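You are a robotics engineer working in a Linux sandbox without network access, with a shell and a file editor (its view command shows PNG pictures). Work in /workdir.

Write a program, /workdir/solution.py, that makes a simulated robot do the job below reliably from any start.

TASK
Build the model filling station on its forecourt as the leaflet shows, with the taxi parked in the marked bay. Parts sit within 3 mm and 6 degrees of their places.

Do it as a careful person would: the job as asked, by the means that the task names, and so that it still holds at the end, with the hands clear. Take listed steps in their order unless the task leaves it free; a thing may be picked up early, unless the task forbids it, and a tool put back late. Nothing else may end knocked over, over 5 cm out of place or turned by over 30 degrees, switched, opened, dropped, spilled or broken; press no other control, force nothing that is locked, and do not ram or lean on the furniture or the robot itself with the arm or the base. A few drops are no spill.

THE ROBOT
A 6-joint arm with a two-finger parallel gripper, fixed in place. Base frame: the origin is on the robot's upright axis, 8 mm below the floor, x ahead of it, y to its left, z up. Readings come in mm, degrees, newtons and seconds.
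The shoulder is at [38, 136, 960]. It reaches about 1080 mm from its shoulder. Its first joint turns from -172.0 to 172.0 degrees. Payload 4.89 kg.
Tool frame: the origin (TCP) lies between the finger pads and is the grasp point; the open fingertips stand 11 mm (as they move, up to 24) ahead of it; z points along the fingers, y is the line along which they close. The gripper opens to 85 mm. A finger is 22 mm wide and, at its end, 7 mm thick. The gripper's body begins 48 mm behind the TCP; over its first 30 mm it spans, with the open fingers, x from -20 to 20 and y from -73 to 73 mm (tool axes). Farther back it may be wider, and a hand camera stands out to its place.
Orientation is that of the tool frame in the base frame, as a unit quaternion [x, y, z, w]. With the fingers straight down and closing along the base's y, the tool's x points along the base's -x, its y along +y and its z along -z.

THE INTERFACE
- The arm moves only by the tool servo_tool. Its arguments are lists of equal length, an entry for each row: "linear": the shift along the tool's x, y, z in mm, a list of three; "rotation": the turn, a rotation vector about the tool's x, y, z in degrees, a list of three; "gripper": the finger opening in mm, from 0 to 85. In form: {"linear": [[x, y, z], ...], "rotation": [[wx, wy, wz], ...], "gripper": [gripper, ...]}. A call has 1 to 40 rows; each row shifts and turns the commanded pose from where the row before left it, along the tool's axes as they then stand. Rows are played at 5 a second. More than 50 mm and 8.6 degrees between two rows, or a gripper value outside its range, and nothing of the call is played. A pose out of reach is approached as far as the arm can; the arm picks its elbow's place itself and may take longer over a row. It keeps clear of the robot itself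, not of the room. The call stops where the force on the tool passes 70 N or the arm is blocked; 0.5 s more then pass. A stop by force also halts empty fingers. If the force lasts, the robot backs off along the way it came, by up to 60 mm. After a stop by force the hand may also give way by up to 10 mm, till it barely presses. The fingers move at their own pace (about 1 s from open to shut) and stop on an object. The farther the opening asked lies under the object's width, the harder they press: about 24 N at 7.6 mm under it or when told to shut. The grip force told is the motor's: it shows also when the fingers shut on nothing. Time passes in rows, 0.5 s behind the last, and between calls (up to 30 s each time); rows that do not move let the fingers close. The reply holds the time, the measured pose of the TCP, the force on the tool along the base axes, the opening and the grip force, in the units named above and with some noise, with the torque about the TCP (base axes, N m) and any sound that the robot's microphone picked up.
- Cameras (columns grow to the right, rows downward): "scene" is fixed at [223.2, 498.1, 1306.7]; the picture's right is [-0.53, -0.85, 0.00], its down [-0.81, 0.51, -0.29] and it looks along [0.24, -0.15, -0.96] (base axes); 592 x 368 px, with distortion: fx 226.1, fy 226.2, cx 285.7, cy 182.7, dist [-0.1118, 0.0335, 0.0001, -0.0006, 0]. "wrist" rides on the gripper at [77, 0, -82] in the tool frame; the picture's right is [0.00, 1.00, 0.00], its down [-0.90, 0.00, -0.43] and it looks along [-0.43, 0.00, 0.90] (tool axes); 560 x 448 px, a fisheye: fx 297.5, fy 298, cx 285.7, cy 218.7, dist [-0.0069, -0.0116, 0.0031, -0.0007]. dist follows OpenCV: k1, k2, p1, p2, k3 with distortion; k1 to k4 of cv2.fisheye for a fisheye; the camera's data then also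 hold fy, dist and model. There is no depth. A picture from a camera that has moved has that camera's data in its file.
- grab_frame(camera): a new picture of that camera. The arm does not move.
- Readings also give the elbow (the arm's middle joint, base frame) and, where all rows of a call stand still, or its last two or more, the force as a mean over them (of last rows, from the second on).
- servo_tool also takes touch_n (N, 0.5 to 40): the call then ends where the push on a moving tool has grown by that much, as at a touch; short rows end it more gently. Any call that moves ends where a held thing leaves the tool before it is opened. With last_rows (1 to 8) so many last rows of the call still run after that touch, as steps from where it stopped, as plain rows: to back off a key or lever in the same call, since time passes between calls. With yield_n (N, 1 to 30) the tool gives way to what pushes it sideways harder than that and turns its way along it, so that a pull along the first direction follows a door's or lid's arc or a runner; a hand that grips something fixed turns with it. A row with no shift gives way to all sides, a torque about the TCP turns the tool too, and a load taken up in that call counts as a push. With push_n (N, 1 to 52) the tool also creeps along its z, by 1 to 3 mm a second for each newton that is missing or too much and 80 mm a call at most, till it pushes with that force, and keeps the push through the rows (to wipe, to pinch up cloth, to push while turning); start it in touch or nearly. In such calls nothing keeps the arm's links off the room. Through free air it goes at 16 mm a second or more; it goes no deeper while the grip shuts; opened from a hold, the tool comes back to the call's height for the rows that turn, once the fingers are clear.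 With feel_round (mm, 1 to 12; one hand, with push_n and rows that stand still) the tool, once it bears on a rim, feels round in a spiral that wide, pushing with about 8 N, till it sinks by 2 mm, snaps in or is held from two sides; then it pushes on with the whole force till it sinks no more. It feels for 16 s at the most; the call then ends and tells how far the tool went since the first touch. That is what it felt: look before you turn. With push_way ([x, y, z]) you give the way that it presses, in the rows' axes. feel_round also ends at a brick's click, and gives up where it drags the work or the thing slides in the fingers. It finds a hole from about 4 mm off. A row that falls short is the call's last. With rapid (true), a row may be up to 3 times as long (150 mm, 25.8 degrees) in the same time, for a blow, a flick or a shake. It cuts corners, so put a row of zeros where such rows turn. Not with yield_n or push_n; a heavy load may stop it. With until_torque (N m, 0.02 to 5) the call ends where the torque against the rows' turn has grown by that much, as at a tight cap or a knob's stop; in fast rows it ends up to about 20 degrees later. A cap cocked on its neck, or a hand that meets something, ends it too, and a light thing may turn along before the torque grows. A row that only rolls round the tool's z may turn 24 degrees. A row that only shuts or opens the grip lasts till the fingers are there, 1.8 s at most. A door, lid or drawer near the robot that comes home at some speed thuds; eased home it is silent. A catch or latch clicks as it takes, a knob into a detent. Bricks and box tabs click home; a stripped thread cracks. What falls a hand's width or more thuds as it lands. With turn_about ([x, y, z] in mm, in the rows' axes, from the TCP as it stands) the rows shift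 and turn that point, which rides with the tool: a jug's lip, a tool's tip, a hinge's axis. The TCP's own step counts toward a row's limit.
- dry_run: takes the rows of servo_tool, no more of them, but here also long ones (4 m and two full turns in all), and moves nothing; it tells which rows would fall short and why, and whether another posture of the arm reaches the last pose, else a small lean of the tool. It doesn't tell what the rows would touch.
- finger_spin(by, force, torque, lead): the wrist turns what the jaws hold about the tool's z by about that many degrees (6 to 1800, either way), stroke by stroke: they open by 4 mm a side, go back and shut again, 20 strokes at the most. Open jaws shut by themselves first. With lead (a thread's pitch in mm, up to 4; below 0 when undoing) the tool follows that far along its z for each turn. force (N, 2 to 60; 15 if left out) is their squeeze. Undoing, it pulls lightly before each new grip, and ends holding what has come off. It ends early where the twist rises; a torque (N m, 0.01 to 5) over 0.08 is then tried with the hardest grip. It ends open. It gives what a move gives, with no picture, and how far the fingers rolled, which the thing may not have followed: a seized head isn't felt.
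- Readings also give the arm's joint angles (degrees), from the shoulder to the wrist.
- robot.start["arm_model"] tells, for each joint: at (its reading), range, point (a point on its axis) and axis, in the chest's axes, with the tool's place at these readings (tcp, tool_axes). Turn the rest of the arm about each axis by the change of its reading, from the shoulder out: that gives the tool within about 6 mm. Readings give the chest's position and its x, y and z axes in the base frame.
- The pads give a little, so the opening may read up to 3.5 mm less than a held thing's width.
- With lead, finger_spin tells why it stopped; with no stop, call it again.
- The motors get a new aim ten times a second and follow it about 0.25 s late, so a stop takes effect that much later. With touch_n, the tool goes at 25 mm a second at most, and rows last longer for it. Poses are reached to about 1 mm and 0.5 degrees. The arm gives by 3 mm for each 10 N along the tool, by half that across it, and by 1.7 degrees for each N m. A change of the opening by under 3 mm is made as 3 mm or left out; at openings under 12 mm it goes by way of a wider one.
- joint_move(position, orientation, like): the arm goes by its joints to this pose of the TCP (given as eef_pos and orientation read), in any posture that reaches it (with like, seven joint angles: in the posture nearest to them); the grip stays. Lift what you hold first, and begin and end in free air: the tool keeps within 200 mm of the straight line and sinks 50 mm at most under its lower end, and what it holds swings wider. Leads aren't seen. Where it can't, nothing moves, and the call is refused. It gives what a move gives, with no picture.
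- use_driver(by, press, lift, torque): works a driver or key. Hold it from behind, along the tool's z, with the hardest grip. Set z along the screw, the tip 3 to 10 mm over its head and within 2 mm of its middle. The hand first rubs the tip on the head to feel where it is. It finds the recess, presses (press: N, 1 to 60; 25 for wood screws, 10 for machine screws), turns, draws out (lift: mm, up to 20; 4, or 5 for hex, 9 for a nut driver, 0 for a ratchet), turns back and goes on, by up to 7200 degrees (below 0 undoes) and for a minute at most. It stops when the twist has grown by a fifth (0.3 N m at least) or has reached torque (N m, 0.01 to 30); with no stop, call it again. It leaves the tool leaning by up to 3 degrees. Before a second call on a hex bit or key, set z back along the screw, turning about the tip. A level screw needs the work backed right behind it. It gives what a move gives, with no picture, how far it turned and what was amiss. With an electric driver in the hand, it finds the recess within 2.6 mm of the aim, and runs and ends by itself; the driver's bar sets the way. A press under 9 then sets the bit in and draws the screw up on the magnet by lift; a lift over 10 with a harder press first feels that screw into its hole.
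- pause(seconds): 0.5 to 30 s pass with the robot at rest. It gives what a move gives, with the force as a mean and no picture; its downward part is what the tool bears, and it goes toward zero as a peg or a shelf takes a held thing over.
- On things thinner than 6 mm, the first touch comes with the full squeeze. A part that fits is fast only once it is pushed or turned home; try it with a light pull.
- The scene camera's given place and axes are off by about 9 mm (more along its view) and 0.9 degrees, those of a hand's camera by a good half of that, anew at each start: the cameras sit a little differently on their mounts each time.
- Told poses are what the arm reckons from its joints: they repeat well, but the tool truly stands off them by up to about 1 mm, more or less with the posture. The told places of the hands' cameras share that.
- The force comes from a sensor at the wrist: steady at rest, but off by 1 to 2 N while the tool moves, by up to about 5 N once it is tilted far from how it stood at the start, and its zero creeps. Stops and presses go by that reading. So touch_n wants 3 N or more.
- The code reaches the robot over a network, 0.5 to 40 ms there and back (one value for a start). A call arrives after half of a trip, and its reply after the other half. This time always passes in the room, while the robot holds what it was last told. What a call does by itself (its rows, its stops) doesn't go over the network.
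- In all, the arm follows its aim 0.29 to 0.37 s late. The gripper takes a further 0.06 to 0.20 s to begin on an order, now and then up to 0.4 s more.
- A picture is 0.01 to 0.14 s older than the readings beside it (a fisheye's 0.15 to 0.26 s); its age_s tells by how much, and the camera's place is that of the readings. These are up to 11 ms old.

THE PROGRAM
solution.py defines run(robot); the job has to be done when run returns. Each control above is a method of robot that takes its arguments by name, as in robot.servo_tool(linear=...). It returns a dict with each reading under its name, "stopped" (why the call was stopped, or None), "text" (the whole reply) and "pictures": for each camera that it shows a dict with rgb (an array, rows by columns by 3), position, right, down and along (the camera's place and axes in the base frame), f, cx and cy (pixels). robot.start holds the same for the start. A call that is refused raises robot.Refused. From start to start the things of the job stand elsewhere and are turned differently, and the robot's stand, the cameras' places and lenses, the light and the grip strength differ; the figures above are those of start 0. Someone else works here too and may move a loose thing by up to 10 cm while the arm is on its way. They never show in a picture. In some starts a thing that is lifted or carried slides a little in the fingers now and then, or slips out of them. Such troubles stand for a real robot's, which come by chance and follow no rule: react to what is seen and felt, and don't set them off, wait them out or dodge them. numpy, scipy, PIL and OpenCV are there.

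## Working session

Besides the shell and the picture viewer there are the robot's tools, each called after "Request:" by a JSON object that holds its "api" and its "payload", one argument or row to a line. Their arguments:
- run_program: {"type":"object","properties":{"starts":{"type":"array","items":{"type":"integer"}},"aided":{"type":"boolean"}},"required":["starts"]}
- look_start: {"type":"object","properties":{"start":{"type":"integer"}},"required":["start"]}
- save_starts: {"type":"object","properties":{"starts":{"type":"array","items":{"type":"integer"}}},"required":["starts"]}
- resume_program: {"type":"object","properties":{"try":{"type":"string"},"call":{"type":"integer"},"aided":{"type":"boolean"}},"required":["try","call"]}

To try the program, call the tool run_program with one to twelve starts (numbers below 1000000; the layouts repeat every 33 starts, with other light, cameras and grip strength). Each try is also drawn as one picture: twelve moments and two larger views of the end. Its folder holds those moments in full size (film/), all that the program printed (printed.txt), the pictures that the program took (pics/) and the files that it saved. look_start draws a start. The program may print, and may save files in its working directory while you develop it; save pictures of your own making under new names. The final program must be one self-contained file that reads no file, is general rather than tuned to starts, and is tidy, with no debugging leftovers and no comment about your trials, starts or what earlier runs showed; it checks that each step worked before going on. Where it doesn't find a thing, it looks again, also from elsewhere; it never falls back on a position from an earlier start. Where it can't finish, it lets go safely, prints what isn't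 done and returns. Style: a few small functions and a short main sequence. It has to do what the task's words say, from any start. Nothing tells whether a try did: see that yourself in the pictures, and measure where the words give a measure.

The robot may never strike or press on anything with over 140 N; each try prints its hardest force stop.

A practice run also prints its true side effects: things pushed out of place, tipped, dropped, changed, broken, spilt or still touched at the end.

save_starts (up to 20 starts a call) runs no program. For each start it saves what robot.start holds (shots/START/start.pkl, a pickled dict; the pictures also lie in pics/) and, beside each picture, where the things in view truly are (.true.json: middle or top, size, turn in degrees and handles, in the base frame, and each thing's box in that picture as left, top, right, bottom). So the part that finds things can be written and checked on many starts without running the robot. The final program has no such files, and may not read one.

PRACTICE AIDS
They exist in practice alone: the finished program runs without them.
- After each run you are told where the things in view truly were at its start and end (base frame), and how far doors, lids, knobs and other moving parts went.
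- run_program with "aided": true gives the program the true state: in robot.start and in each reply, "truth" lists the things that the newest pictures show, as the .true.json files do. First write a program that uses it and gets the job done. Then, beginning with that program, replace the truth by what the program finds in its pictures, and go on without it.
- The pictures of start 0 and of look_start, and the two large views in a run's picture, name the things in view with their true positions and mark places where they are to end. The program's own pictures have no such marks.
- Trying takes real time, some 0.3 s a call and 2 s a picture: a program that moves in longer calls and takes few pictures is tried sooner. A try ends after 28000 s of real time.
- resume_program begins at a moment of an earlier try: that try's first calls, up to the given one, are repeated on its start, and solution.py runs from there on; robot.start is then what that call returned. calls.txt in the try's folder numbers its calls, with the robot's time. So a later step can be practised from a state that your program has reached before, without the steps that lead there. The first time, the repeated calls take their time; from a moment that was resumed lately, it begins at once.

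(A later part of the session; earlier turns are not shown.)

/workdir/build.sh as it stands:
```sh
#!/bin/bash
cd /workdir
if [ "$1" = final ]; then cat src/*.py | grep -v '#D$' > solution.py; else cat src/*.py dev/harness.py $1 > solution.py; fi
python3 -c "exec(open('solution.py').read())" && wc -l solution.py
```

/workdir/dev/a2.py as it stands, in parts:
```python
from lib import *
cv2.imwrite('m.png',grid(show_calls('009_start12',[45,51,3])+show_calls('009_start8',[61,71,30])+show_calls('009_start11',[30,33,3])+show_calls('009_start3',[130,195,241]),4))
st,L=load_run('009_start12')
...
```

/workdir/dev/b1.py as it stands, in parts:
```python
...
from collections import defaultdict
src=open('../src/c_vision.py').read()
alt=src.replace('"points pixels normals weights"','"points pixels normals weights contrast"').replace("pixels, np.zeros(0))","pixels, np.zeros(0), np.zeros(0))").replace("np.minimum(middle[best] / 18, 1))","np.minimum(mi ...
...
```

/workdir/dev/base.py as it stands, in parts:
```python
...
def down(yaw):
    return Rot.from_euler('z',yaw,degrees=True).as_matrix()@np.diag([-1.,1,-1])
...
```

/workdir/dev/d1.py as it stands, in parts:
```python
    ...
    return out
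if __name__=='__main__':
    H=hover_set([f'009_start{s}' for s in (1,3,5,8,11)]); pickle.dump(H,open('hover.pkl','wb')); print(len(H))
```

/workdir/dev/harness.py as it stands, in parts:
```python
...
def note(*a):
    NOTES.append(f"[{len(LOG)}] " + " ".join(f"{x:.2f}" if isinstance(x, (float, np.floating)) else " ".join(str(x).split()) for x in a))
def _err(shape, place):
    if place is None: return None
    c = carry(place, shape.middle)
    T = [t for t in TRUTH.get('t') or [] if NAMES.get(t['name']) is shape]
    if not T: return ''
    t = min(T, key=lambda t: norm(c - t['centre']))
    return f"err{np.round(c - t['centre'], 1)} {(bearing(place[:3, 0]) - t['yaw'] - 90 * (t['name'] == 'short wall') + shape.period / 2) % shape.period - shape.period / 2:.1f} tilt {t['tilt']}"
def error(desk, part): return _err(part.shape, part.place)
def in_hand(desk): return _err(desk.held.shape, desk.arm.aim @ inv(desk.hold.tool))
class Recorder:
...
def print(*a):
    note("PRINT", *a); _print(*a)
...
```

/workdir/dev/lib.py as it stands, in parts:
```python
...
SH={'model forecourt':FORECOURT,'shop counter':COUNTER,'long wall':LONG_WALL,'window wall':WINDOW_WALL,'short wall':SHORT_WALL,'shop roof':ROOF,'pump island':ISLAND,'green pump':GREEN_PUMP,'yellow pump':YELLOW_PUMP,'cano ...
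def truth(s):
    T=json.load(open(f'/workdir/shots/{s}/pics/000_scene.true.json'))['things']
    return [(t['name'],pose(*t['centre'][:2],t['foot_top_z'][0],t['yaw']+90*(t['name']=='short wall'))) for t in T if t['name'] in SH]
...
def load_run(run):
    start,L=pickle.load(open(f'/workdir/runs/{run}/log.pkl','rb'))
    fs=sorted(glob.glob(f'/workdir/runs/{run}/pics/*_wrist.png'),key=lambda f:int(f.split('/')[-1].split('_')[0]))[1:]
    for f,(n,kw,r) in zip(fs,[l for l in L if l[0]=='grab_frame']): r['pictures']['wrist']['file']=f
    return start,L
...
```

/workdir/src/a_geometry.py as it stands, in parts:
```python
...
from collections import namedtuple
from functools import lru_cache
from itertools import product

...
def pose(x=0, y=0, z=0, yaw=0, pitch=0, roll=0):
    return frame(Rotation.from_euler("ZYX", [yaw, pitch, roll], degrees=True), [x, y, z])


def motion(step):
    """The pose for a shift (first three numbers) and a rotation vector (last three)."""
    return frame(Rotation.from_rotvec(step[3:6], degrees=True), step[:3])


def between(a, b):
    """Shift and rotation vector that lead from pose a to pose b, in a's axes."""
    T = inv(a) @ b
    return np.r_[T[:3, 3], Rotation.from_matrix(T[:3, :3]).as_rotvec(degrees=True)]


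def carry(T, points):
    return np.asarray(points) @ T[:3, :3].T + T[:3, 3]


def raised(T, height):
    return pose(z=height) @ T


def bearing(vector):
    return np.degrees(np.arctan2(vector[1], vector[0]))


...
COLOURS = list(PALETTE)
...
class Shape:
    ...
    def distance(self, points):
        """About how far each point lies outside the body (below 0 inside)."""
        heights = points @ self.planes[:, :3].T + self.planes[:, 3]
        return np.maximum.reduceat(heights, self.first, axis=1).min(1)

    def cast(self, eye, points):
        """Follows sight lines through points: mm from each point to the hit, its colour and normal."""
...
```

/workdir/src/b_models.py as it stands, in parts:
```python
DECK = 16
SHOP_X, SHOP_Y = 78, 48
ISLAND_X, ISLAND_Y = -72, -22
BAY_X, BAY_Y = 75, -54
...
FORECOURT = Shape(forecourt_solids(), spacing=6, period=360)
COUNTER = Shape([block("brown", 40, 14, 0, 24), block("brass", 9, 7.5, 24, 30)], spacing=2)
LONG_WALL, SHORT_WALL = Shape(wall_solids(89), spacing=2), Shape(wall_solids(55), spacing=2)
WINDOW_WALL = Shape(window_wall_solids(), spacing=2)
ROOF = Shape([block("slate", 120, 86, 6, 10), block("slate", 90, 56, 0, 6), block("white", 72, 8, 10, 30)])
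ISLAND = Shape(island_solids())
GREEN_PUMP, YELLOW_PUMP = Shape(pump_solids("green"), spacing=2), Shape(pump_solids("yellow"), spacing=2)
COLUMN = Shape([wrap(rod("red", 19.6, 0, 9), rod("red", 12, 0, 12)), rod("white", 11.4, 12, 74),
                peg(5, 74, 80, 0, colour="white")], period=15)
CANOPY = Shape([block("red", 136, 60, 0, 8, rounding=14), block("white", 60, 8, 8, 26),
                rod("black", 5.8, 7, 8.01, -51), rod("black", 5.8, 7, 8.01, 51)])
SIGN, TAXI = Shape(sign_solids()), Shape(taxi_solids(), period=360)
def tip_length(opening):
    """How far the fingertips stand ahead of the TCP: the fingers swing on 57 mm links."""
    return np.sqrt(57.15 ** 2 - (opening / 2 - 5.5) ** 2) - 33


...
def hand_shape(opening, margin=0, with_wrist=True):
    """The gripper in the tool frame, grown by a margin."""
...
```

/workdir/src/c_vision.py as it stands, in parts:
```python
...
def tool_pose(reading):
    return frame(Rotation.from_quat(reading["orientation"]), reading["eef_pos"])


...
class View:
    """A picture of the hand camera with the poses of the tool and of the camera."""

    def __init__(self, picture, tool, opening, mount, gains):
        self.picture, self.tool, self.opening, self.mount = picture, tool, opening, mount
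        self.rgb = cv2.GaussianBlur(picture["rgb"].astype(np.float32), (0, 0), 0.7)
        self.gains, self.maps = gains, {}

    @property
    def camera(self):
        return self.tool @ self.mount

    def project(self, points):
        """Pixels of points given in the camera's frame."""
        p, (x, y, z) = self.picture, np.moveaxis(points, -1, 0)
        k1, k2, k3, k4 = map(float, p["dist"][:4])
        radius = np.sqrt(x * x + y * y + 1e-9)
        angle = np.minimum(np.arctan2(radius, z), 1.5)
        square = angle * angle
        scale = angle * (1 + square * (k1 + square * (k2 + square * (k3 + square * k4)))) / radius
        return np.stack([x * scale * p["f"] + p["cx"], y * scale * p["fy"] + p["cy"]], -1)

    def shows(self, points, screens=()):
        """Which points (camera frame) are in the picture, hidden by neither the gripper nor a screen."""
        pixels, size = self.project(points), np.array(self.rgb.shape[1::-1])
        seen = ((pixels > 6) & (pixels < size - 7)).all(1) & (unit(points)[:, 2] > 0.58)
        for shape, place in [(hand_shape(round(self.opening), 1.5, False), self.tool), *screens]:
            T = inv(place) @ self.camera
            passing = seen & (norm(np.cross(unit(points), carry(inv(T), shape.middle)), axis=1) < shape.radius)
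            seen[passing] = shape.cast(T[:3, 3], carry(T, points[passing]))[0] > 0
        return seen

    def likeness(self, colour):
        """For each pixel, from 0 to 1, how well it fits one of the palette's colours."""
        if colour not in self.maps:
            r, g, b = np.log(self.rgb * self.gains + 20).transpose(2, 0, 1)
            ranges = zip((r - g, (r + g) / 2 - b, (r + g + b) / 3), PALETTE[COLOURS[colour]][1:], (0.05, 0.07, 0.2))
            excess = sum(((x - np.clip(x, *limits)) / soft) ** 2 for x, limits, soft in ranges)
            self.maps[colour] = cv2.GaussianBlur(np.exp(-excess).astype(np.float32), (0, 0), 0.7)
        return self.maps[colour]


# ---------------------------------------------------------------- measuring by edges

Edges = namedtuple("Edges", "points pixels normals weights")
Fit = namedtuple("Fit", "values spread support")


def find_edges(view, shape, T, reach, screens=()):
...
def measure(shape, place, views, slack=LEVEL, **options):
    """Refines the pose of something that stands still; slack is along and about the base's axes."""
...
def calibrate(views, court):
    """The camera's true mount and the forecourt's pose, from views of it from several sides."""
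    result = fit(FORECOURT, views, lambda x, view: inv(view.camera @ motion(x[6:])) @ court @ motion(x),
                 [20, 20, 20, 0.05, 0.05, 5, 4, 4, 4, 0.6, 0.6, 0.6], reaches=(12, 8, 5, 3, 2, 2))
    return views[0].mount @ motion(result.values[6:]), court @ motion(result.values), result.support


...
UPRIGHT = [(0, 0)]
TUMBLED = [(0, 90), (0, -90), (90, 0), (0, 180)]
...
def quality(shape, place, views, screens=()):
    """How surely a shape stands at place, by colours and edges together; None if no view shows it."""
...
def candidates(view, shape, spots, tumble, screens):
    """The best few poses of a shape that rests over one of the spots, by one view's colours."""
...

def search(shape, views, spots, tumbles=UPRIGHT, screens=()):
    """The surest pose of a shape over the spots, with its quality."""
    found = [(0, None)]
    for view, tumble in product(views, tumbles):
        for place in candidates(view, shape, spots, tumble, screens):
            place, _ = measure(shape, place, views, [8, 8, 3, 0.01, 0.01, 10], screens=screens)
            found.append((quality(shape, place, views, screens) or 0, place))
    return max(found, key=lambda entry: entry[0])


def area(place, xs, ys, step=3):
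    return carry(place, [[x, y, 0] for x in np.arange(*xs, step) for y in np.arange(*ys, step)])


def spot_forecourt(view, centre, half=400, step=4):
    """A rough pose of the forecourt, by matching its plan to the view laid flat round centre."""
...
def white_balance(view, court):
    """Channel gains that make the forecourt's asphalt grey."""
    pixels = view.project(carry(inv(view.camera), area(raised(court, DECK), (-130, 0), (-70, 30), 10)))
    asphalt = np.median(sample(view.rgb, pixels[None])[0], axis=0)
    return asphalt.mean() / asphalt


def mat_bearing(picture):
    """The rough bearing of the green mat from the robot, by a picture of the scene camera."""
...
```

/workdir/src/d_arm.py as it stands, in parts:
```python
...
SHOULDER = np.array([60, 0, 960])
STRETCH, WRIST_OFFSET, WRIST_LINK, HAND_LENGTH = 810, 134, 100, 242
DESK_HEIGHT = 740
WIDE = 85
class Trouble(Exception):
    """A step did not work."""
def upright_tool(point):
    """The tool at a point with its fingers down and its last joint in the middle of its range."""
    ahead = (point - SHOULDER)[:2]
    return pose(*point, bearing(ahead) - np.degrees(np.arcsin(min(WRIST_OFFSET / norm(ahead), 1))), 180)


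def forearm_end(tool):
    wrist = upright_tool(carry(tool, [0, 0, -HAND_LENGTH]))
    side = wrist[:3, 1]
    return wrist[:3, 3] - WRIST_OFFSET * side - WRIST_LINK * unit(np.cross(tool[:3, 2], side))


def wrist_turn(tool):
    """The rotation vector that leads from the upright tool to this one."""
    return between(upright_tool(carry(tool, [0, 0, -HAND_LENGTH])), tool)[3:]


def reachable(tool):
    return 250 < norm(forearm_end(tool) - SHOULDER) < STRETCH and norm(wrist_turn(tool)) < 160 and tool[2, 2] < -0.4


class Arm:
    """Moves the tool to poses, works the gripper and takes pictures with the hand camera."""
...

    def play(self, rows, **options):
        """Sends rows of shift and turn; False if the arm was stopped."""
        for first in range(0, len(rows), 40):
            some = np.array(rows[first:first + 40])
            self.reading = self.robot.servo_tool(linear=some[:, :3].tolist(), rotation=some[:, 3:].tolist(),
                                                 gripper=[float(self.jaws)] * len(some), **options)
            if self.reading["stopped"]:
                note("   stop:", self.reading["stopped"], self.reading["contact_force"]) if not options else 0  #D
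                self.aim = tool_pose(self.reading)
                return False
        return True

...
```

```bash
cd /workdir && cp -r src dev/src_ctx2 && python3 - <<'E'
import re
p='src/d_arm.py'; s=open(p).read()
a=s.index('    def play(self')
s=s[:a]+'''    @property
    def tool(self):
        return tool_pose(self.reading)

    def play(self, rows, **options):
        """Sends rows of shift and turn; False if the arm was stopped."""
        for first in range(0, len(rows), 40):
            some = np.array(rows[first:first + 40])
            self.reading = self.robot.servo_tool(linear=some[:, :3].tolist(), rotation=some[:, 3:].tolist(),
                                                 gripper=[float(self.jaws)] * len(some), **options)
            if self.reading["stopped"]:
                note("   stop:", self.reading["stopped"], self.reading["contact_force"]) if "push" not in self.reading["stopped"] else 0  #D
                self.aim = self.tool
                return False
        return True

    def move(self, *targets, pace=35, **options):
        """Goes straight from target to target, at pace mm a row."""
        rows = []
        for target, length in zip(targets, np.broadcast_to(pace, len(targets))):
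            step = between(self.aim, target)
            count = int(max(norm(step[:3]) / length, norm(step[3:]) / 8)) + 1
            rows += [np.r_[step[:3] @ motion(step * n / count)[:3, :3], step[3:]] / count for n in range(count)]
            self.aim = target
        return self.play(rows, **options)

    def settle(self, target, point, tolerance):
        """Brings a point that rides with the tool right to its place. The arm ignores short steps, hence the run-up."""
        for _ in range(5):
            self.move(target @ motion([2, 2, -3, 1, 1, 1]), target, target, target)
            miss = between(target, self.tool)
            if norm((carry(self.tool, point) - carry(target, point))[:2]) < tolerance and abs(miss[5]) < tolerance:
                break
            self.aim = self.aim @ motion(miss / 2)
        note("settled", _, miss)  #D

    def grip(self, opening):
        self.jaws = min(opening, WIDE)
        self.play(np.zeros((3, 6)))

    def snap(self):
        """A picture, once the arm has come to rest."""
        self.reading = self.robot.pause(seconds=0.8)
        picture = self.robot.grab_frame(camera="wrist")["pictures"]["wrist"]
        return View(picture, self.tool, self.reading["opening"], self.mount, self.gains)
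'''
open(p,'w').write(s)
E
cd dev; python3 - <<'E'
from lib import *
from collections import Counter
C=Counter()
for r in ('009_start3','009_start8','009_start12','009_start11'):
    st,L=load_run(r)
    for n,kw,x in L:
        if x.get('stopped'): C[re.sub(r'[\d.]+','#',x['stopped'])]+=1
        if 'sound' in x and x['sound']: C[str(x['sound'])]+=1
print(C); print(L[50][2].keys()); print(L[50][2]['text'])
E
grep -h "cpu" ../runs/009*/notes.txt; grep -n "load\|probe\|gripped" ../runs/009_start3/notes.txt | sed 's/load.*loose.*err/load err/' | cut -c1-150 | head -50
```

```text
Counter({"stopped in row #: the force on the tool changed by as much as was asked; the commanded pose now lies on the row's line, as far along as the tool got": 109})
dict_keys(['stopped', 'text', 'taken', 'truth', 'pictures'])
taken
[499] cpu 62.02
[695] cpu 215.26
[102] cpu 44.06
[372] cpu 152.45
[466] cpu 59.72
[167] cpu 187.52
22:[51] gripped 14.10 31.80 [0.6, -0.7, 0.7] [ 0.39 -0.5 -0. 0.19 0.17 0.11]
23:[55] load err[-0.4 0.2 -1.4] 0.2 tilt 0
25:[58] load err[ 1.1 -1.6 -3.4] 0.3 tilt 1
27:[60] probe [0 0] [ 0.14 -0.36 -2.98 0.01 0.16 0.2 ] [0.3, -0.6, 1.5] [0.07, 0.0, 0.01] True
28:[62] probe [0.7 0. ] [-0.15 0.4 -2.79 -0.03 0.06 -0.32] [0.5, -0.9, 0.9] [0.12, 0.02, 0.0] True
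29:[64] probe [0.35 0.61] [ 0.6 0.02 -2.97 -0.04 0.06 0.2 ] [0.0, -0.7, 1.2] [0.09, -0.04, 0.0] True
30:[66] probe [-0.35 0.61] [ 0.6 -0.7 -2.97 -0.13 -0.15 -0.21] [1.0, -1.1, 1.9] [0.15, 0.09, 0.0] True
31:[68] probe [-0.7 0. ] [-0.41 0.41 -2.8 -0.13 -0.15 -0.21] [0.2, -0.9, 1.3] [0.14, 0.0, 0.01] True
32:[70] probe [-0.35 -0.61] [ 0.66 -0.21 -2.87 0.06 0.26 0.2 ] [0.5, -0.9, 1.4] [0.12, 0.04, 0.0] True
33:[72] probe [ 0.35 -0.61] [ 0.1 0.58 -2.78 0.17 0.21 0.2 ] [0.6, -1.1, 1.0] [0.16, 0.06, 0.01] True
34:[74] probe [1.4 0. ] [-0.65 -0.4 -1.41 -0.23 -0.36 -0.22] [0.8, -1.8, 0.3] [0.2, 0.06, 0.0] True
39:[94] gripped 4.80 29.30 [0.5, -1.2, 0.5] [-0.04 0.32 0.46 0.26 0. 0.07]
40:[98] load err[ 0.2 0.4 -0.2] 0.4 tilt 0
42:[101] load err[0.2 0.3 0.2] 0.4 tilt 0
44:[103] probe [0 0] [0.54 0.17 0.4 0.04 0.04 0.03] [0.7, -1.0, 1.4] [0.13, 0.05, 0.03] True
49:[123] gripped 4.80 29.00 [0.7, -1.2, 0.7] [-0.1 -0.4 -0.1 -0.01 0.26 -0.16]
50:[127] load err[0.3 0.1 5. ] 0.4 tilt 0
52:[130] load err[-0. 0.1 5. ] 0.4 tilt 0
54:[132] probe [0 0] [-0.08 -0.1 -4.6 0.05 0.04 0.02] [0.2, -0.6, 0.8] [0.14, 0.06, 0.01] True
55:[134] probe [0.7 0. ] [ 0.1 0.39 -4.5 -0.25 -0.06 -0.08] [1.0, -1.7, 1.0] [0.29, 0.13, 0.01] True
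56:[136] probe [0.35 0.61] [ 0.89 -0.21 -4.4 -0.1 -0.01 -0.08] [0.5, -1.5, 0.9] [0.25, 0.03, 0.02] True
57:[138] probe [-0.35 0.61] [-0.57 0.59 -4.5 0.21 -0.16 0.28] [0.7, -0.4, 1.1] [0.13, 0.05, 0.04] True
58:[140] probe [-0.7 0. ] [ 0.03 -0.48 -4.5 -0.2 0.04 -0.13] [0.8, -0.4, 1.2] [0.06, 0.01, 0.0] True
59:[142] probe [-0.35 -0.61] [ 0.1 0.16 -4.4 0.11 -0.11 -0.08] [0.9, -0.7, 0.4] [0.14, 0.05, 0.0] True
60:[144] probe [ 0.35 -0.61] [ 0.08 0.1 -4.5 0.11 -0.11 -0.08] [0.8, -0.8, 0.5] [0.14, 0.02, 0.0] True
61:[146] probe [1.4 0. ] [ 0.85 -0.47 -4.5 0.1 0.14 0.28] [1.1, -0.6, -0.2] [0.14, 0.11, 0.04] True
62:[148] probe [1.21 0.7 ] [-0.12 0.13 -4.6 -0.36 0.24 0.02] [-0.2, 0.0, 0.7] [0.12, 0.05, 0.03] True
63:[150] probe [0.7 1.21] [-0.66 -0.02 -4.3 0.21 0.09 0.03] [0.1, -0.5, 0.5] [0.15, 0.05, 0.03] True
64:[152] probe [0. 1.4] [-0.03 0.2 -4.6 0.11 -0.11 0.02] [1.0, -0.7, 0.8] [0.1, 0.1, 0.01] True
65:[154] probe [-0.7 1.21] [ -0.75 -0.31 -57.2 -0.2 0.04 -0.13] [1.3, -0.6, 0.3] [0.08, -0.02, 0.04] True
66:[156] probe [-1.21 0.7 ] [ 1.06 0. -58. 0.05 0.3 -0.08] [0.4, -0.4, 0.4] [0.1, 0.04, 0.0] True
67:[158] probe [-1.4 0. ] [ -0.5 0.51 -57.6 0.16 -0.26 -0.08] [1.3, -0.8, 1.4] [0.26, 0.05, -0.02] True
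68:[160] probe [-1.21 -0.7 ] [ -0.04 -0.11 -58.4 -0.46 -0.22 0.02] [0.4, -0.2, 1.0] [0.02, -0.05, 0.0] True
69:[162] probe [-0.7 -1.21] [ 1.25 -0.89 -58.2 0.2 0.09 0.13] [0.2, -0.4, 1.5] [0.08, 0.0, 0.0] True
70:[164] probe [-0. -1.4] [-0.95 0.62 -4.3 0.1 0.14 0.13] [0.2, -0.2, 0.7] [0.09, -0.04, -0.02] True
71:[166] probe [ 0.7 -1.21] [ -0.35 0.31 -56.8 -0.16 0.4 0.13] [0.7, -1.3, 1.3] [0.21, 0.02, -0.01] True
72:[168] probe [ 1.21 -0.7 ] [ 0.35 -0.16 -21.9 0.26 -0.31 0.03] [0.9, 0.1, -0.8] [0.16, -0.03, -0.06] True
78:[188] gripped 4.80 29.40 [0.8, -1.0, 0.4] [-0.51 0.19 0.88 0.11 0.04 0.09]
79:[192] load err[0.4 0.4 5.4] 0.5 tilt 1
81:[195] load err[0.6 0.3 5. ] 0.5 tilt 1
83:[197] probe [0 0] [ 0.31 -0.21 -5.88 -0.19 0.03 0.17] [0.2, -0.8, 0.8] [0.12, 0.03, 0.02] True
84:[199] probe [0.7 0. ] [-0.57 0.31 -5.88 0.14 0.14 0.17] [-0.2, 0.3, 0.6] [0.13, -0.07, 0.04] True
85:[201] probe [0.35 0.61] [ -0.24 0.02 -34.58 0.18 0.03 -0.41] [0.3, -0.3, -0.1] [0.13, -0.03, -0.01] True
86:[203] probe [-0.35 0.61] [ 0.32 -0.14 -5.78 -0.04 -0.41 0.17] [0.6, -1.1, 0.5] [0.16, 0.01, 0.03] True
87:[205] probe [-0.7 0. ] [-0.51 -0.03 -5.78 -0.12 0.17 0.17] [1.0, -0.7, 1.0] [0.11, -0.07, 0.02] True
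88:[207] probe [-0.35 -0.61] [ -0.39 -0.09 -36.18 -0.15 -0.08 0.06] [0.1, -0.6, -0.7] [0.12, 0.0, -0.01] True
89:[209] probe [ 0.35 -0.61] [ 0.34 0.15 -17.98 0.06 0.35 0.17] [1.2, 0.4, -0.8] [0.12, 0.04, -0.02] True
90:[211] probe [1.4 0. ] [ 0.43 1.03 -5.58 0.14 -0.22 -0.3 ] [-0.3, 0.3, 1.8] [0.18, 0.02, -0.02] True
91:[213] probe [1.21 0.7 ] [-0.08 -0.37 -6.08 -0.19 0.03 0.17] [0.0, -0.4, 0.9] [0.21, -0.03, 0.02] True
92:[215] probe [0.7 1.21] [-0.11 -0.03 -5.68 -0.07 -0.3 0.17] [0.6, -1.2, 1.1] [0.18, 0.07, 0.01] True
```

```bash
cd /workdir && python3 - <<'E'
p='src/d_arm.py'; s=open(p).read()
s=s.replace('''if "push" not in self.reading["stopped"]''','''if "as was asked" not in self.reading["stopped"]''')
s=s.replace('''        picture = self.robot.grab_frame(camera="wrist")["pictures"]["wrist"]
''','''        self.aim = self.aim @ motion(between(self.aim, self.tool) / 5)
        picture = self.robot.grab_frame(camera="wrist")["pictures"]["wrist"]
''')
s=s.replace('''    return 250 < norm(forearm_end(tool) - SHOULDER) < STRETCH and norm(wrist_turn(tool)) < 160 and tool[2, 2] < -0.4
''','''    """Whether the arm gets the tool to a pose with its wrist well above the work."""
    end = forearm_end(tool)
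    return (tool[2, 2] < -0.45 and end[2] > DESK_HEIGHT + 165 and 250 < norm(end - SHOULDER) < STRETCH
            and norm(wrist_turn(tool)) < 160)
''')
open(p,'w').write(s)

p='src/c_vision.py'; s=open(p).read()
a=s.index('def search('); b=s.index('def area(')
s=s[:a]+'''def search(shape, views, spots, tumbles, screens):
    """Poses in which a shape seems to rest over the spots, each with its quality."""
    found = []
    for view, tumble in product(views, tumbles):
        for place in candidates(view, shape, spots, tumble, screens):
            place, _ = measure(shape, place, views, [8, 8, 3, 0.01, 0.01, 10], screens=screens)
            found.append((quality(shape, place, views, screens) or 0, place))
    return found


def best(entries):
    """The entry with the highest first item."""
    return max(entries, key=lambda entry: entry[0])


def bare_ground(view, spots):
    """The spots at which a view shows the mat or a tray."""
    spots = spots[view.shows(carry(inv(view.camera), spots))]
    columns, rows = view.project(carry(inv(view.camera), spots)).round().astype(int).T
    return spots[cv2.erode(view.likeness(COLOURS.index("ground")), np.ones((5, 5)))[rows, columns] > 0.8]


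'''+s[b:]
open(p,'w').write(s)
E
cat > src/e_site.py <<'E'


# ---------------------------------------------------------------- the kit and the desk

Grip = namedtuple("Grip", "centre width depth")
Hold = namedtuple("Hold", "tool width")
Move = namedtuple("Move", "hold goal final")


def pinch(width, z, depth=10, yaw=0, roll=0):
    """A grip across a part's y (before yaw and roll), with the fingertips depth beyond (0, 0, z)."""
    return Grip(pose(0, 0, z, yaw, roll=roll), width, depth)


LONG_GRIPS = [pinch(5, 53), pinch(62, 31, 2, roll=90)]
SHORT_GRIPS = [pinch(5, 50), pinch(55, 40, 2, yaw=90)]
PUMP_GRIPS = [pinch(14, 25), pinch(20, 25, yaw=90)]

# Name, shape, seat on the forecourt, how deep it goes into its seat, and grips in order of preference.
LEAFLET = [
    ("shop counter", COUNTER, pose(SHOP_X, 52, DECK), 6, [pinch(14, 16, 8), pinch(40, 16, 8, yaw=90)]),
    ("window wall", WINDOW_WALL, pose(SHOP_X, SHOP_Y - 31, DECK), 54, LONG_GRIPS),
    ("long wall", LONG_WALL, pose(SHOP_X, SHOP_Y + 31, DECK), 54, LONG_GRIPS),
    ("left short wall", SHORT_WALL, pose(SHOP_X - 48, SHOP_Y, DECK, 90), 54, SHORT_GRIPS),
    ("right short wall", SHORT_WALL, pose(SHOP_X + 48, SHOP_Y, DECK, 90), 54, SHORT_GRIPS),
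    ("roof", ROOF, pose(SHOP_X, SHOP_Y, DECK + 56), 6, [pinch(8, 23, 11), pinch(72, 23, yaw=90)]),
    ("pump island", ISLAND, pose(ISLAND_X, ISLAND_Y, DECK), 6, [pinch(30, 4, 2.5)]),
    ("green pump", GREEN_PUMP, pose(ISLAND_X - 17, ISLAND_Y, DECK + 9), 6, PUMP_GRIPS),
    ("yellow pump", YELLOW_PUMP, pose(ISLAND_X + 17, ISLAND_Y, DECK + 9), 6, PUMP_GRIPS),
    ("left column", COLUMN, pose(ISLAND_X - 51, ISLAND_Y, DECK + 9), 7, [pinch(11, 52, 12)]),
    ("right column", COLUMN, pose(ISLAND_X + 51, ISLAND_Y, DECK + 9), 7, [pinch(11, 52, 12)]),
    ("canopy", CANOPY, pose(ISLAND_X, ISLAND_Y, DECK + 83), 6, [pinch(8, 19, 9), pinch(60, 19, 9, yaw=90)]),
    ("pole sign", SIGN, pose(-110, 68, DECK), 6, [pinch(8, 77, 13), pinch(34, 77, 13, yaw=90)]),
    ("taxi", TAXI, pose(BAY_X, BAY_Y, DECK), 0, [pinch(38, 14, 8)]),
]
HEADROOM = 135


class Part:
    def __init__(self, name, shape, seat, sink, grips):
        self.name, self.shape, self.seat, self.sink, self.grips = name, shape, seat, sink, grips
        self.place, self.leads, self.fitted, self.fumbles = None, [], False, 0


class Desk:
    """What is known of the work: the forecourt's pose, the mat's outline, the parts and what the hand holds."""

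    def __init__(self, robot):
        self.arm, self.parts = Arm(robot), [Part(*entry) for entry in LEAFLET]
        self.court = self.origin = pose(z=DESK_HEIGHT)
        self.held = self.hold = None
        self.mat, self.swing = np.zeros((0, 3)), 0

    def things(self, but=None):
        """Shape and pose of all that stands on the desk."""
        return [(FORECOURT, self.court)] + [
            (part.shape, self.court @ part.seat if part.fitted else part.place) for part in self.parts
            if part.place is not None and part not in (but, self.held)]

    def load(self, tool):
        """Shape and pose of what the hand holds, as a list."""
        return [(self.held.shape, tool @ inv(self.hold.tool))] if self.held else []

    def lifted(self, tool):
        """A tool pose raised so far that the hand and its load pass over everything."""
        bodies = [(hand_shape(self.arm.jaws), tool)] + self.load(tool)
        lowest = min(carry(place, shape.corners)[:, 2].min() for shape, place in bodies)
        return raised(tool, max(0, self.origin[2, 3] + HEADROOM - lowest))

    def travel(self, target):
        """Goes up, across and down to a pose, turning the wrist through the middle of its range."""
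        ends = [np.r_[T[:3, 3], wrist_turn(T), carry(T, [0, 0, -HAND_LENGTH])] for T in (self.arm.aim, target)]
        way = [pose(*step[:3] - step[6:]) @ upright_tool(step[6:]) @ motion([0, 0, 0, *step[3:6]])
               for step in np.linspace(*ends, 2 + int(norm(ends[1] - ends[0]) / 150))]
        if not self.arm.move(*map(self.lifted, way), target):
            raise Trouble(f"the arm was stopped on its way ({self.arm.reading['stopped']})")

    def look(self, point, distance, turn=0, pitch=28):
        """A picture of a point, from a side given by turn and pitch degrees off straight down."""
        heading, turn = bearing(point - SHOULDER), turn + self.swing
        if not self.held:
            self.arm.jaws = WIDE
        for lean, back in product(np.linspace(0, 1, 9), range(distance, 500, 10)):
            camera = pose(*point, heading + turn * (1 - lean / 2), 180 - pitch - 30 * lean) @ pose(z=-back, yaw=90)
            tool = camera @ inv(self.arm.told_mount)
            if reachable(tool) and np.allclose(self.lifted(tool), tool):
                self.travel(tool)
                return self.arm.snap()
        raise Trouble("it is too far away to be looked at")

    def clearance(self, shape, place, things):
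        """The least gap between a shape and the mat, the leaflet behind the forecourt or one of the things."""
        x, y, z = carry(inv(self.origin) @ place, shape.points).T
        gaps = [z.min() + 2, np.maximum(120 + 0.45 * z - y, abs(x) - 250).min()]
        for other, T in things:
            relative = inv(place) @ T
            if shape.distance(carry(relative, [other.middle]))[0] < other.radius + 10:
                gaps += [shape.distance(carry(relative, other.points)).min(),
                         other.distance(carry(inv(relative), shape.points)).min()]
        return min(gaps)


# ---------------------------------------------------------------- finding things

SURE = 0.27


def check_forecourt(desk, view, guess, slack, **options):
    """Measures the forecourt near a guess in one picture; True if it is there."""
    before, desk.court = desk.court, guess
    court, support = measure(FORECOURT, guess, [view], slack, screens=desk.things()[1:] + desk.load(view.tool), **options)
    note("court", between(guess, court)[[0, 1, 2, 5]], support)  #D
    desk.court = court if support > 0.6 else before
    return support > 0.6


def sight_forecourt(desk, point, height_slack=0.3):
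    """Seeks the forecourt in a picture taken from high over a point."""
    view = desk.look(point, 420)
    return any(check_forecourt(desk, view, guess, [20, 20, height_slack, 0.01, 0.01, 5], reaches=(10, 6, 4, 2))
               for guess in (spot_forecourt(view, point), desk.court))


def find_forecourt(desk):
    """Finds the forecourt, and on it the hand camera's true mount and colour cast."""
    arm = desk.arm
    heading = mat_bearing(arm.robot.start["pictures"]["scene"])
    for turn in (0, 20, -20, 45, -45, 70, -70):
        if sight_forecourt(desk, carry(pose(yaw=heading + turn), [850, 0, DESK_HEIGHT]), 20):
            views = [desk.look(carry(desk.court, [0, -30, DECK]), *side)
                     for side in ((380, 0, 25), (230, 75, 35), (230, 0, 55), (230, -75, 35), (200, 0, 20))]
            mount, court, support = calibrate(views, desk.court)
            note("calibrated", support, between(arm.mount, mount))  #D
            if support > 0.6:
                arm.mount, arm.gains = mount, white_balance(views[-1], court)
                desk.court = desk.origin = court
                return
    raise Trouble("the forecourt was not found")


def floor_spots(desk, centre, half_width, half_depth):
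    """Points on the mat round centre, at the height of what a part would rest on there."""
    plane = pose(*centre[:2], desk.origin[2, 3] + 2, bearing(desk.origin[:3, 0]))
    spots = area(plane, (-half_width, half_width), (-half_depth, half_depth))
    spots[(abs(carry(inv(desk.court), spots))[:, :2] < [150, 100]).all(1), 2] += DECK - 2
    return spots[(spots[:, :2] @ desk.mat[:, :2].T + desk.mat[:, 2] < 0).all(1)]


def scan_mat(desk):
    """Pictures of the desk strip by strip, each set with the points of the mat that it covers."""
    strips = [(carry(desk.origin, [x, -110, 0]), [desk.look(carry(desk.origin, [x, y, 0]), 290, turn)
                                                  for y, turn in ((-220, -10), (-120, 35), (0, -20))])
              for x in (-330, 0, 330)]
    desk.mat = np.zeros((0, 3))
    ground = [bare_ground(view, floor_spots(desk, centre, 200, 290)) for centre, views in strips for view in views]
    desk.mat = ConvexHull(np.vstack(ground + [carry(desk.court, FORECOURT.corners)])[:, :2]).equations
    return [(views, floor_spots(desk, centre, 200, 290)) for centre, views in strips]


def survey(desk):
    """Notes where each loose part may be. Parts that are not seen standing are also sought lying down."""
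    strips = scan_mat(desk)
    loose = sorted((part for part in desk.parts if not part.fitted), key=lambda part: -part.shape.radius)
    for part in loose:
        part.place = None
    for (tumbles, least), part in product([(UPRIGHT, 1.5 * SURE), (UPRIGHT, SURE), (UPRIGHT + TUMBLED, SURE / 2)], loose):
        if part.place is None:
            found = [entry for views, spots in strips for entry in search(part.shape, views, spots, tumbles, desk.things())]
            part.leads = []
            for mark, place in sorted(found, key=lambda entry: -entry[0]):
                if mark > least and all(norm(between(place, lead)[:3]) > 60 for lead in part.leads):
                    part.leads.append(place)
            part.place = part.leads[0] if part.leads else None
            note("survey", part.name, np.sort([m for m, _ in found])[::-1][:5], error(desk, part))  #D


def inspect(desk, part, guess):
    """Looks closely at where a part is thought to be, and round about. Gives the pictures if it is there."""
    shape, screens = part.shape, desk.things(part)
    for _ in range(3):
        middle = carry(guess, shape.middle)
        views = [desk.look(middle, 180, turn, 30) for turn in (-40, 40)]
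        guess, _ = measure(shape, guess, views, [3, 3, 3, 0.01, 0.01, 3], screens=screens)
        mark = quality(shape, guess, views, screens) or 0
        for half, tumbles in ((15, UPRIGHT), (130, UPRIGHT + TUMBLED)):
            if mark < 1.5 * SURE or half < 30:
                found = search(shape, views, floor_spots(desk, middle, half, half), tumbles, screens)
                note("   searched", half, mark, np.sort([m for m, _ in found])[::-1][:5])  #D
                mark, guess = best([(mark, guess)] + [entry for entry in found if entry[0] > 1.15 * mark])
        note("inspect", part.name, np.array([mark]), _err(shape, guess))  #D
        if mark < SURE / 2:
            break
        if mark > SURE and norm(carry(guess, shape.middle) - middle) < 30:
            part.place = guess
            return views
    return None


def locate(desk, part):
    """Finds a part where it was last, or else anywhere on the mat. Gives close pictures of it."""
    views = part.place is not None and inspect(desk, part, part.place)
    if not views:
        survey(desk)
        views = next(filter(None, (inspect(desk, part, lead) for lead in part.leads[:3])), None)
    if not views:
        raise Trouble("it was not found")
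    return views


def seats(desk, part):
    """The poses in which a part is in its seat."""
    return [desk.court @ part.seat @ pose(yaw=yaw) for yaw in range(0, 360, part.shape.period)]


def is_seated(desk, part):
    misses = [between(seat, part.place) for seat in seats(desk, part)]
    note("seat miss", min(misses, key=norm)) if norm(misses[0][:3]) < 30 else 0  #D
    return any(norm(miss[:3]) < 2.5 and norm(miss[3:]) < (10 if part.shape is COLUMN else 5) for miss in misses)


# ---------------------------------------------------------------- planning holds

TILTS = [0, 15, -15, 30, -30, 45, -45, 60, -60]


def holds(part, grip, tilt, shallower):
    """The ways to take a part by one grip where it lies, with the tool tilted about the level line of its jaws."""
    floor, tip = carry(part.place, part.shape.corners)[:, 2].min(), tip_length(grip.width)
    fingertips = list(product((-11, 11), (-grip.width / 2, grip.width / 2), [tip]))
    for turn, flip in product(range(0, 180, part.shape.period), (0, 180)):
        centre = part.place @ pose(yaw=turn) @ grip.centre
        if abs(centre[2, 1]) < 0.6:
            downward = bearing(-centre[2, [2, 0]])
            tool = centre @ pose(pitch=downward + tilt) @ pose(z=grip.depth - shallower - tip, yaw=flip)
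            tool = raised(tool, max(0, floor + 0.5 - carry(tool, fingertips)[:, 2].min()))
            yield Hold(inv(part.place) @ tool, grip.width)


def ease(desk, part, place, hold, play):
    """How freely the hand, open by play, holds a part at place; below 0 if it cannot."""
    tool = place @ hold.tool
    if not (reachable(tool) and reachable(raised(tool, desk.origin[2, 3] + HEADROOM - place[2, 3]))):
        return -1
    hand = hand_shape(min(hold.width + play, WIDE))
    if desk.clearance(hand, tool, desk.things(part) + [(part.shape, place)]) < 0.5:
        return -1
    room = min(desk.clearance(hand, raised(tool, 5), desk.things(part)), 5)
    return 10 + room - norm(wrist_turn(tool)) / 40 - 6 * abs(tool[2, 1])


def plan(desk, part, goals, tilts, final=False):
    """Moves that take a part from where it lies to one of the goals, best first."""
    for tilt, grip, shallower in product(tilts, part.grips, (0, 4, 8)):
        options = []
        for hold in holds(part, grip, tilt, shallower):
            taking = ease(desk, part, part.place, hold, 14)
            for goal in goals if taking > 0 else []:
                putting = ease(desk, part, goal, hold, 7)
                if putting > 0:
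                    options.append((taking + putting - norm(between(part.place, goal)[3:]) / 40, Move(hold, goal, final)))
        if options:
            yield best(options)[1]


def spare_places(desk, part, attitude=np.eye(4)):
    """Poses of a part in an attitude, turned all ways, on free ground well within reach."""
    attitude = attitude @ pose(*-part.shape.middle - carry(attitude.T, attitude[:3, 3]))
    attitude = raised(attitude, -carry(attitude, part.shape.corners)[:, 2].min())
    spots = [desk.origin @ pose(0, -250), desk.origin @ pose(0, -180), desk.court @ pose(BAY_X, BAY_Y - 10, DECK)]
    places = [spot @ pose(yaw=yaw) @ attitude for spot in spots for yaw in range(0, 360, 30)]
    return [place for place in places if desk.clearance(part.shape, raised(place, 8), desk.things(part)) > 7]


def moves(desk, part):
    """Ways to get on with a part: into its seat, or else to a place from where that is easier."""
    yield from plan(desk, part, seats(desk, part), [0], final=True)
    yield from plan(desk, part, spare_places(desk, part), TILTS)
    if part.grips is LONG_GRIPS:
        yield from plan(desk, part, spare_places(desk, part, pose(pitch=90)) + spare_places(desk, part, pose(pitch=-90)), TILTS)
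    length = 0 if part.grips is LONG_GRIPS else 2
    crosswise = [place for place in spare_places(desk, part, part.place) if abs(place[:3, length] @ desk.origin[:3, 1]) < 0.3]
    yield from plan(desk, part, crosswise, TILTS)


# ---------------------------------------------------------------- handling

def pick(desk, part, hold, views):
    """Takes a part, after a last look from just above it."""
    arm, tip = desk.arm, tip_length(hold.width)
    arm.jaws = min(hold.width + 14, WIDE)
    back = pose(z=carry(inv(hold.tool), part.shape.corners)[:, 2].min() - tip - 8)
    desk.travel(part.place @ hold.tool @ back)
    view, screens = arm.snap(), desk.things(part)
    part.place, _ = measure(part.shape, part.place, views + [view], [2, 2, 2, 0.01, 0.01, 2], screens=screens)
    mark = quality(part.shape, part.place, [view], screens)
    note("last look", mark, error(desk, part))  #D
    if mark is not None and mark < SURE / 2:
        raise Trouble("it has been moved")
    tool = part.place @ hold.tool
    arm.settle(tool @ back, [0, 0, tip], 0.6)
    arm.move(tool, tool, tool, pace=3, touch_n=6)
    x, _, z, _, pitch, _ = between(tool, arm.tool)
    if z < -3:
        part.fumbles += 1
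        arm.move(tool @ back, pace=10)
        raise Trouble("the fingers met something")
    arm.grip(0)
    desk.held, desk.hold = part, Hold(hold.tool @ motion([x, 0, z, 0, pitch, 0]), hold.width)
    note("gripped", arm.reading["opening"], arm.reading["finger_force"], arm.reading["contact_force"], between(tool, arm.tool))  #D
    check_grip(desk)
    arm.move(raised(tool, 25), pace=5)
    check_grip(desk)


def is_holding(desk):
    return abs(desk.arm.reading["opening"] - desk.hold.width) < 3.5


def check_grip(desk):
    if not is_holding(desk):
        raise Trouble("it is not in the fingers")


def release(desk, place):
    """Lets go of the held part, which is then thought to be at place, and backs away from it."""
    arm = desk.arm
    arm.grip(max(desk.hold.width + 6, arm.reading["opening"] + 6, 13))
    desk.held.place, desk.held, desk.hold = place, None, None
    arm.move(arm.aim @ pose(z=-60), pace=10)
    arm.jaws = WIDE


def set_down(desk, place):
    """Stands the held part on free ground."""
    tool = place @ desk.hold.tool
    desk.travel(raised(tool, 25))
    desk.arm.move(raised(tool, -5), pace=1, touch_n=4)
    note("set down", between(tool, desk.arm.tool))  #D
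    release(desk, place)


def ring(radius, count):
    return [(radius * np.cos(angle), radius * np.sin(angle)) for angle in np.arange(count) * 2 * np.pi / count]


# Offsets at which a part is tried. The second misses on purpose, to feel how high a miss stands.
PROBES = [(0, 0), (0, 3.2), (0, 0)] + ring(0.9, 6) + ring(1.7, 10)


def insert(desk, seat):
    """Carries the held part over a seat (in the forecourt's frame), feels it down into it and lets go."""
    arm, sink = desk.arm, desk.held.sink

    def tool(height, x=0, y=0):
        return desk.court @ seat @ pose(x, y, height) @ desk.hold.tool

    desk.travel(desk.lifted(tool(sink + 12)))
    if not check_forecourt(desk, arm.snap(), desk.court, [1, 1, 0.3, 0.001, 0.001, 0.3]):
        if not sight_forecourt(desk, desk.court[:3, 3]):
            raise Trouble("the forecourt is not where it was")
    note("load", in_hand(desk))  #D
    desk.travel(tool(sink + 16))
    check_forecourt(desk, arm.snap(), desk.court, [1, 1, 0.3, 0.001, 0.001, 0.3])
    note("load", in_hand(desk))  #D
    home, highest = (2.7 if 0 < sink < 10 else 18), 0
    for x, y in PROBES:
        arm.settle(tool(max(sink, highest) + 12, x, y), inv(desk.hold.tool)[:3, 3], 0.35)
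        heights = [sink - 3, 8, -4] if sink > 10 else [-4]
        arm.move(*[tool(height, x, y) for height in heights], pace=[0.8, 4, 0.8][:len(heights)], touch_n=5)
        check_grip(desk)
        height = arm.tool[2, 3] - tool(0)[2, 3]
        note("probe", np.array([x, y]), between(tool(0, x, y), arm.tool), arm.reading["contact_force"], bool(arm.reading["stopped"]))  #D
        if height < max(home, highest - 0.6 * sink):
            return release(desk, desk.court @ seat)
        highest = max(highest, height)
        arm.move(tool(max(sink, highest) + 12, x, y), pace=5)
    raise Trouble("it does not go into its seat")


def free_hand(desk):
    """After a failed step, sets down what the hand holds, or notes where it fell."""
    if desk.held:
        desk.arm.grip(0)
        places = [(ease(desk, desk.held, place, desk.hold, 7), place) for place in spare_places(desk, desk.held, desk.held.place)]
        if is_holding(desk):
            with suppress(Trouble):
                set_down(desk, best([(0, desk.held.place)] + places)[1])
    if desk.held:
        place = desk.load(desk.arm.tool)[0][1]
        release(desk, raised(place, desk.origin[2, 3] - place[2, 3]))


def fit_part(desk, part):
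    """Brings a part to its seat, until a close look shows that it sits there."""
    swings = [-35, 35, 0, -20, 20, 0, -10, 10, 0]
    desk.swing = swings.pop()
    for _ in range(14):
        try:
            views = locate(desk, part)
            part.fitted = is_seated(desk, part)
            if part.fitted:
                return
            options = list(islice(moves(desk, part), part.fumbles + 1))
            if not options:
                raise Trouble("there is no way to take it")
            hold, goal, final = options[-1]
            note("plan", final, hold.width, wrist_turn(part.place @ hold.tool), wrist_turn(goal @ hold.tool))  #D
            pick(desk, part, hold, views)
            part.fumbles = 0
            if final:
                insert(desk, inv(desk.court) @ goal)
            else:
                set_down(desk, goal)
        except Trouble as trouble:
            print(f"{part.name}: {trouble}")
            free_hand(desk)
            if not swings:
                break
            desk.swing = swings.pop()
    raise Trouble(f"the {part.name} could not be fitted")


# ---------------------------------------------------------------- sliding the forecourt

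def shortfall(desk):
    """How far the forecourt has to come in for the upright hand to reach every seat."""
    def in_reach(shift):
        return all(reachable(upright_tool(carry(desk.court, [*part.seat[:2, 3] - [0, shift], HEADROOM + 85])))
                   for part in desk.parts)

    return next((shift for shift in range(0, 120, 5) if in_reach(shift)), 120)


def slide_forecourt(desk, tool, shift, opening, closing):
    """Sets the fingers to the forecourt (tool is in its frame) and slides it along its own y."""
    arm = desk.arm
    arm.jaws = opening
    desk.travel(desk.court @ tool @ pose(z=-40))
    if arm.move(desk.court @ tool, pace=5, touch_n=6):
        arm.grip(closing)
        desk.court = desk.court @ pose(y=shift)
        arm.move(desk.court @ tool, desk.court @ tool, pace=5, touch_n=20)
        arm.grip(opening)
    arm.move(arm.aim @ pose(z=-40), pace=10)
    if not sight_forecourt(desk, desk.court[:3, 3]):
        raise Trouble("the forecourt was not found after sliding it")
    note("slid", shift, between(desk.origin, desk.court))  #D


def draw_forecourt_near(desk):
    """Pulls the forecourt in by a corner post while some seat is out of reach."""
    for _ in range(3):
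        if shortfall(desk):
            slide_forecourt(desk, pose(SHOP_X - 48, SHOP_Y - 36, 68, 90, 165), -shortfall(desk) - 8, 40, 0)


def push_forecourt_back(desk):
    """Pushes the forecourt by its front edge back to about where it stood."""
    shift = between(desk.court, desk.origin)[1]
    if shift > 30:
        slide_forecourt(desk, pose(0, -119, 22, 90, 165), shift, 80, 80)


def run(robot):
    desk = Desk(robot)
    *station, taxi = desk.parts
    try:
        find_forecourt(desk)
        survey(desk)
        draw_forecourt_near(desk)
        for part in station:
            fit_part(desk, part)
        push_forecourt_back(desk)
        fit_part(desk, taxi)
    except (Trouble, robot.Refused) as trouble:
        print(f"Stopped: {trouble}.")
        free_hand(desk)
    desk.arm.move(desk.lifted(desk.arm.aim))
    missing = [part.name for part in desk.parts if not part.fitted]
    print("Not done: " + ", ".join(missing) if missing else "The filling station is built and the taxi is parked.")
E
sed -i 's/^from itertools import product/from itertools import islice, product/; s/^from functools import lru_cache/from contextlib import suppress\nfrom functools import lru_cache/' src/a_geometry.py
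sed -i 's/desk.arm.aim @ inv(desk.hold.tool)/desk.arm.tool @ inv(desk.hold.tool)/' dev/harness.py
./build.sh; cat dev/t7.py dev/t8.py; grep -h "court \[" runs/009_start{1,5,11}/notes.txt | awk '{print $NF}' | paste -sd' '
```

```text
1184 solution.py
from lib import *
cal=pickle.load(open('cal.pkl','rb'));m,c=cal[0]
V=views_of('005_start0')
ims=[]
for i in (36,37,38,40):
    v=V[i];v.mount=m;k=5
    y=(np.arange(160*k)+.5)/k-80; z=(np.arange(100*k)+.5)/k-70
    X=np.stack(np.broadcast_arrays(11.,y[None,:],z[:,None]),-1)
    im=cv2.remap(v.picture['rgb'][:,:,::-1].copy(),v.project(carry(inv(m),X)).astype(np.float32),None,cv2.INTER_CUBIC)
    im=(255*(im/255)**.55).astype(np.uint8)
    X[...,0]=0; ins=(hand_shape(round(v.opening)).distance(X.reshape(-1,3))<0).reshape(X.shape[:2]).astype(np.uint8)
    cv2.drawContours(im,cv2.findContours(ins,cv2.RETR_LIST,1)[0],-1,(0,0,255))
    for t in range(0,800,50): cv2.line(im,(t,490),(t,500),(255,0,0));cv2.line(im,(0,t),(8,t),(255,0,0))
    ims.append(im)
cv2.imwrite('m.png',grid(ims,2))
from lib import *
def mat_centre(picture):
    r, g, b = np.log(cv2.blur(picture["rgb"], (5, 5)) + 20.0).transpose(2, 0, 1)
    green = np.uint8((g - r > 0.1) & (g - b > 0.0))
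    n,labels,stats,_=cv2.connectedComponentsWithStats(green)
    rows, columns = np.nonzero(cv2.erode(green,np.ones((5,5))))
    rays = np.c_[(columns - picture["cx"]) / picture["f"], (rows - picture["cy"]) / picture["f"], np.ones(len(rows))] @ camera_pose(picture)[:3, :3].T
    return np.median(picture["position"] + rays * ((740 - picture["position"][2]) / rays[:, 2:]), axis=0),len(rows)
for s in range(16):
    st=pickle.load(open(f'../shots/{s}/start.pkl','rb')); c=truth(s)[0][1]
    m,n=mat_centre(st['pictures']['scene']); print(s,carry(inv(c),m).round(),n, round(bearing(m-[60,0,0])),round(bearing(c[:3,3]-[60,0,0])))
p=st['pictures']['wrist']; print({k:v for k,v in p.items() if k!='rgb'})
0.80 0.85 0.80 0.82 0.83 0.84 0.87 0.91 0.87 0.88 0.89 0.85 0.93 0.93 0.92 0.86 0.97 0.94 0.90 0.88 0.88 0.92 0.90 0.92 0.65 0.56 0.87 0.59 0.90 0.88 0.72 0.90 0.79 0.89 0.80 0.83 0.86 0.85 0.87 0.92 0.88 0.86 0.89 0.89 0.94 0.95 0.91 0.93 0.95 0.97 0.88 0.91 0.88 0.94 0.77 0.28 0.94 0.95 0.85 0.91 0.82 0.89 0.84 0.89 0.83 0.85 0.81 0.64 0.86 0.89 0.88 0.93 0.89 0.88 0.81 0.70 0.88 0.88 0.93 0.90 0.88 0.91 0.95 0.97 0.87 0.84 0.87 0.79 0.89 0.85 0.74 0.52 0.90 0.90 0.76 0.64 0.91 0.78 0.88 0.89
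```

```bash
cd /workdir && python3 - <<'E'
p='src/e_site.py'; s=open(p).read()
s=s.replace("attitude = attitude @ pose(*-part.shape.middle - carry(attitude.T, attitude[:3, 3]))","attitude = pose(*-carry(attitude, part.shape.middle)) @ attitude")
s=s.replace("pose(0, -119, 22, 90, 165)","pose(0, -116, 18, 90, 180)")
open(p,'w').write(s)
E
cat > dev/p1.py <<'E'
from lib import *
class R: pass
def mkdesk(s):
    r=R(); r.start=pickle.load(open(f'../shots/{s}/start.pkl','rb')); d=Desk(r); T=truth(s)
    d.court=d.origin=T[0][1]; T=T[1:]
    for p in d.parts:
        i=[i for i,(n,P) in enumerate(T) if SH[n] is p.shape]
        if i: p.place=T.pop(i[0])[1]
    sf=shortfall(d); d.court=d.court@pose(y=-sf)
    return d,sf
def solve(d,p):
    out=[]
    for k in range(5):
        m=next(moves(d,p),None)
        if m is None: return out+['FAIL']
        t=lambda P:round(np.degrees(np.arccos(np.clip(-(P@m.hold.tool)[2,2],-1,1))))
        out.append(f"{m.hold.width}:{t(p.place)}/{t(m.goal)}"+('F' if m.final and norm(between(p.place,m.goal)[3:])>120 else ''))
        p.place=m.goal
        if m.final: return out
    return out+['LOOP']
if __name__=='__main__':
  for s in range(16):
    d,sf=mkdesk(s); o=[]; t=time.time()
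    for p in d.parts:
        if p.name=='taxi' and sf>30: d.court=d.origin
        o.append('>'.join(solve(d,p)).replace(':0/0','') if p.place is not None else '?'); p.fitted=True
    print(s,sf,*o,round(time.time()-t,1))
E
cd dev && python3 p1.py
```

```text
0 0 14 5 5 5 5 8 30 14 14 11 11 8 8 38 7.6
1 20 14 5 5 5 5 8 30 14 14 11 11 8 8:45/45>8 38 7.6
2 10 14 5 5 5 5 8 30 14 14 11 11 60:15/15>8 34:15/15>8 38 8.1
3 35 14 5 5 5 5 8 30 14 14 11 11 FAIL 8 38 6.4
4 0 14 5 5 5 5 8 30 14 14 11 11 8 8 38 7.2
5 0 40 5 5 5 5 8 30 14 14 11 11 8:15/15>8 8 38 7.8
6 35 40 5 5 5 5 8 30 14 14 11 11 8 34:30/30>8 38 7.8
7 95 14 5 5 5 5 8 30 14 14 11:15/15>11 11 8:15/15>8 8:30/30>8 38 8.9
8 55 40 5 5 5 5 8 30 14 14 11 11 8 8:30/30>8>8>8>8>LOOP 38 9.1
9 15 14 5 5 5 5 8 30 14 14 11 11 8 8 38 7.2
10 100 14 5 5 5 5 8 30 14 14 11:15/15>11 11 8:15/15>8 34:30/30>8 38 8.5
11 95 14 5 5:15/15>5 5 5 8:15/15>8 30 14 14 11 11 FAIL 34:30/30>8 38 8.1
12 75 40 5 5 5 5 8 30 14 14 11 11 60:30/30>8 8:45/45>8 38F 8.0
13 35 14 5 5 5 5 8 30 14 14 11 11 FAIL 8:30/30>8 38 7.8
14 80 14 5 5 5 5 8 30 14 14 11 11 8 34:30/30>8 38 8.1
15 75 14 5 5 5 5 8 30 14 14 11 11 8 34:45/45>34 38 8.2
```

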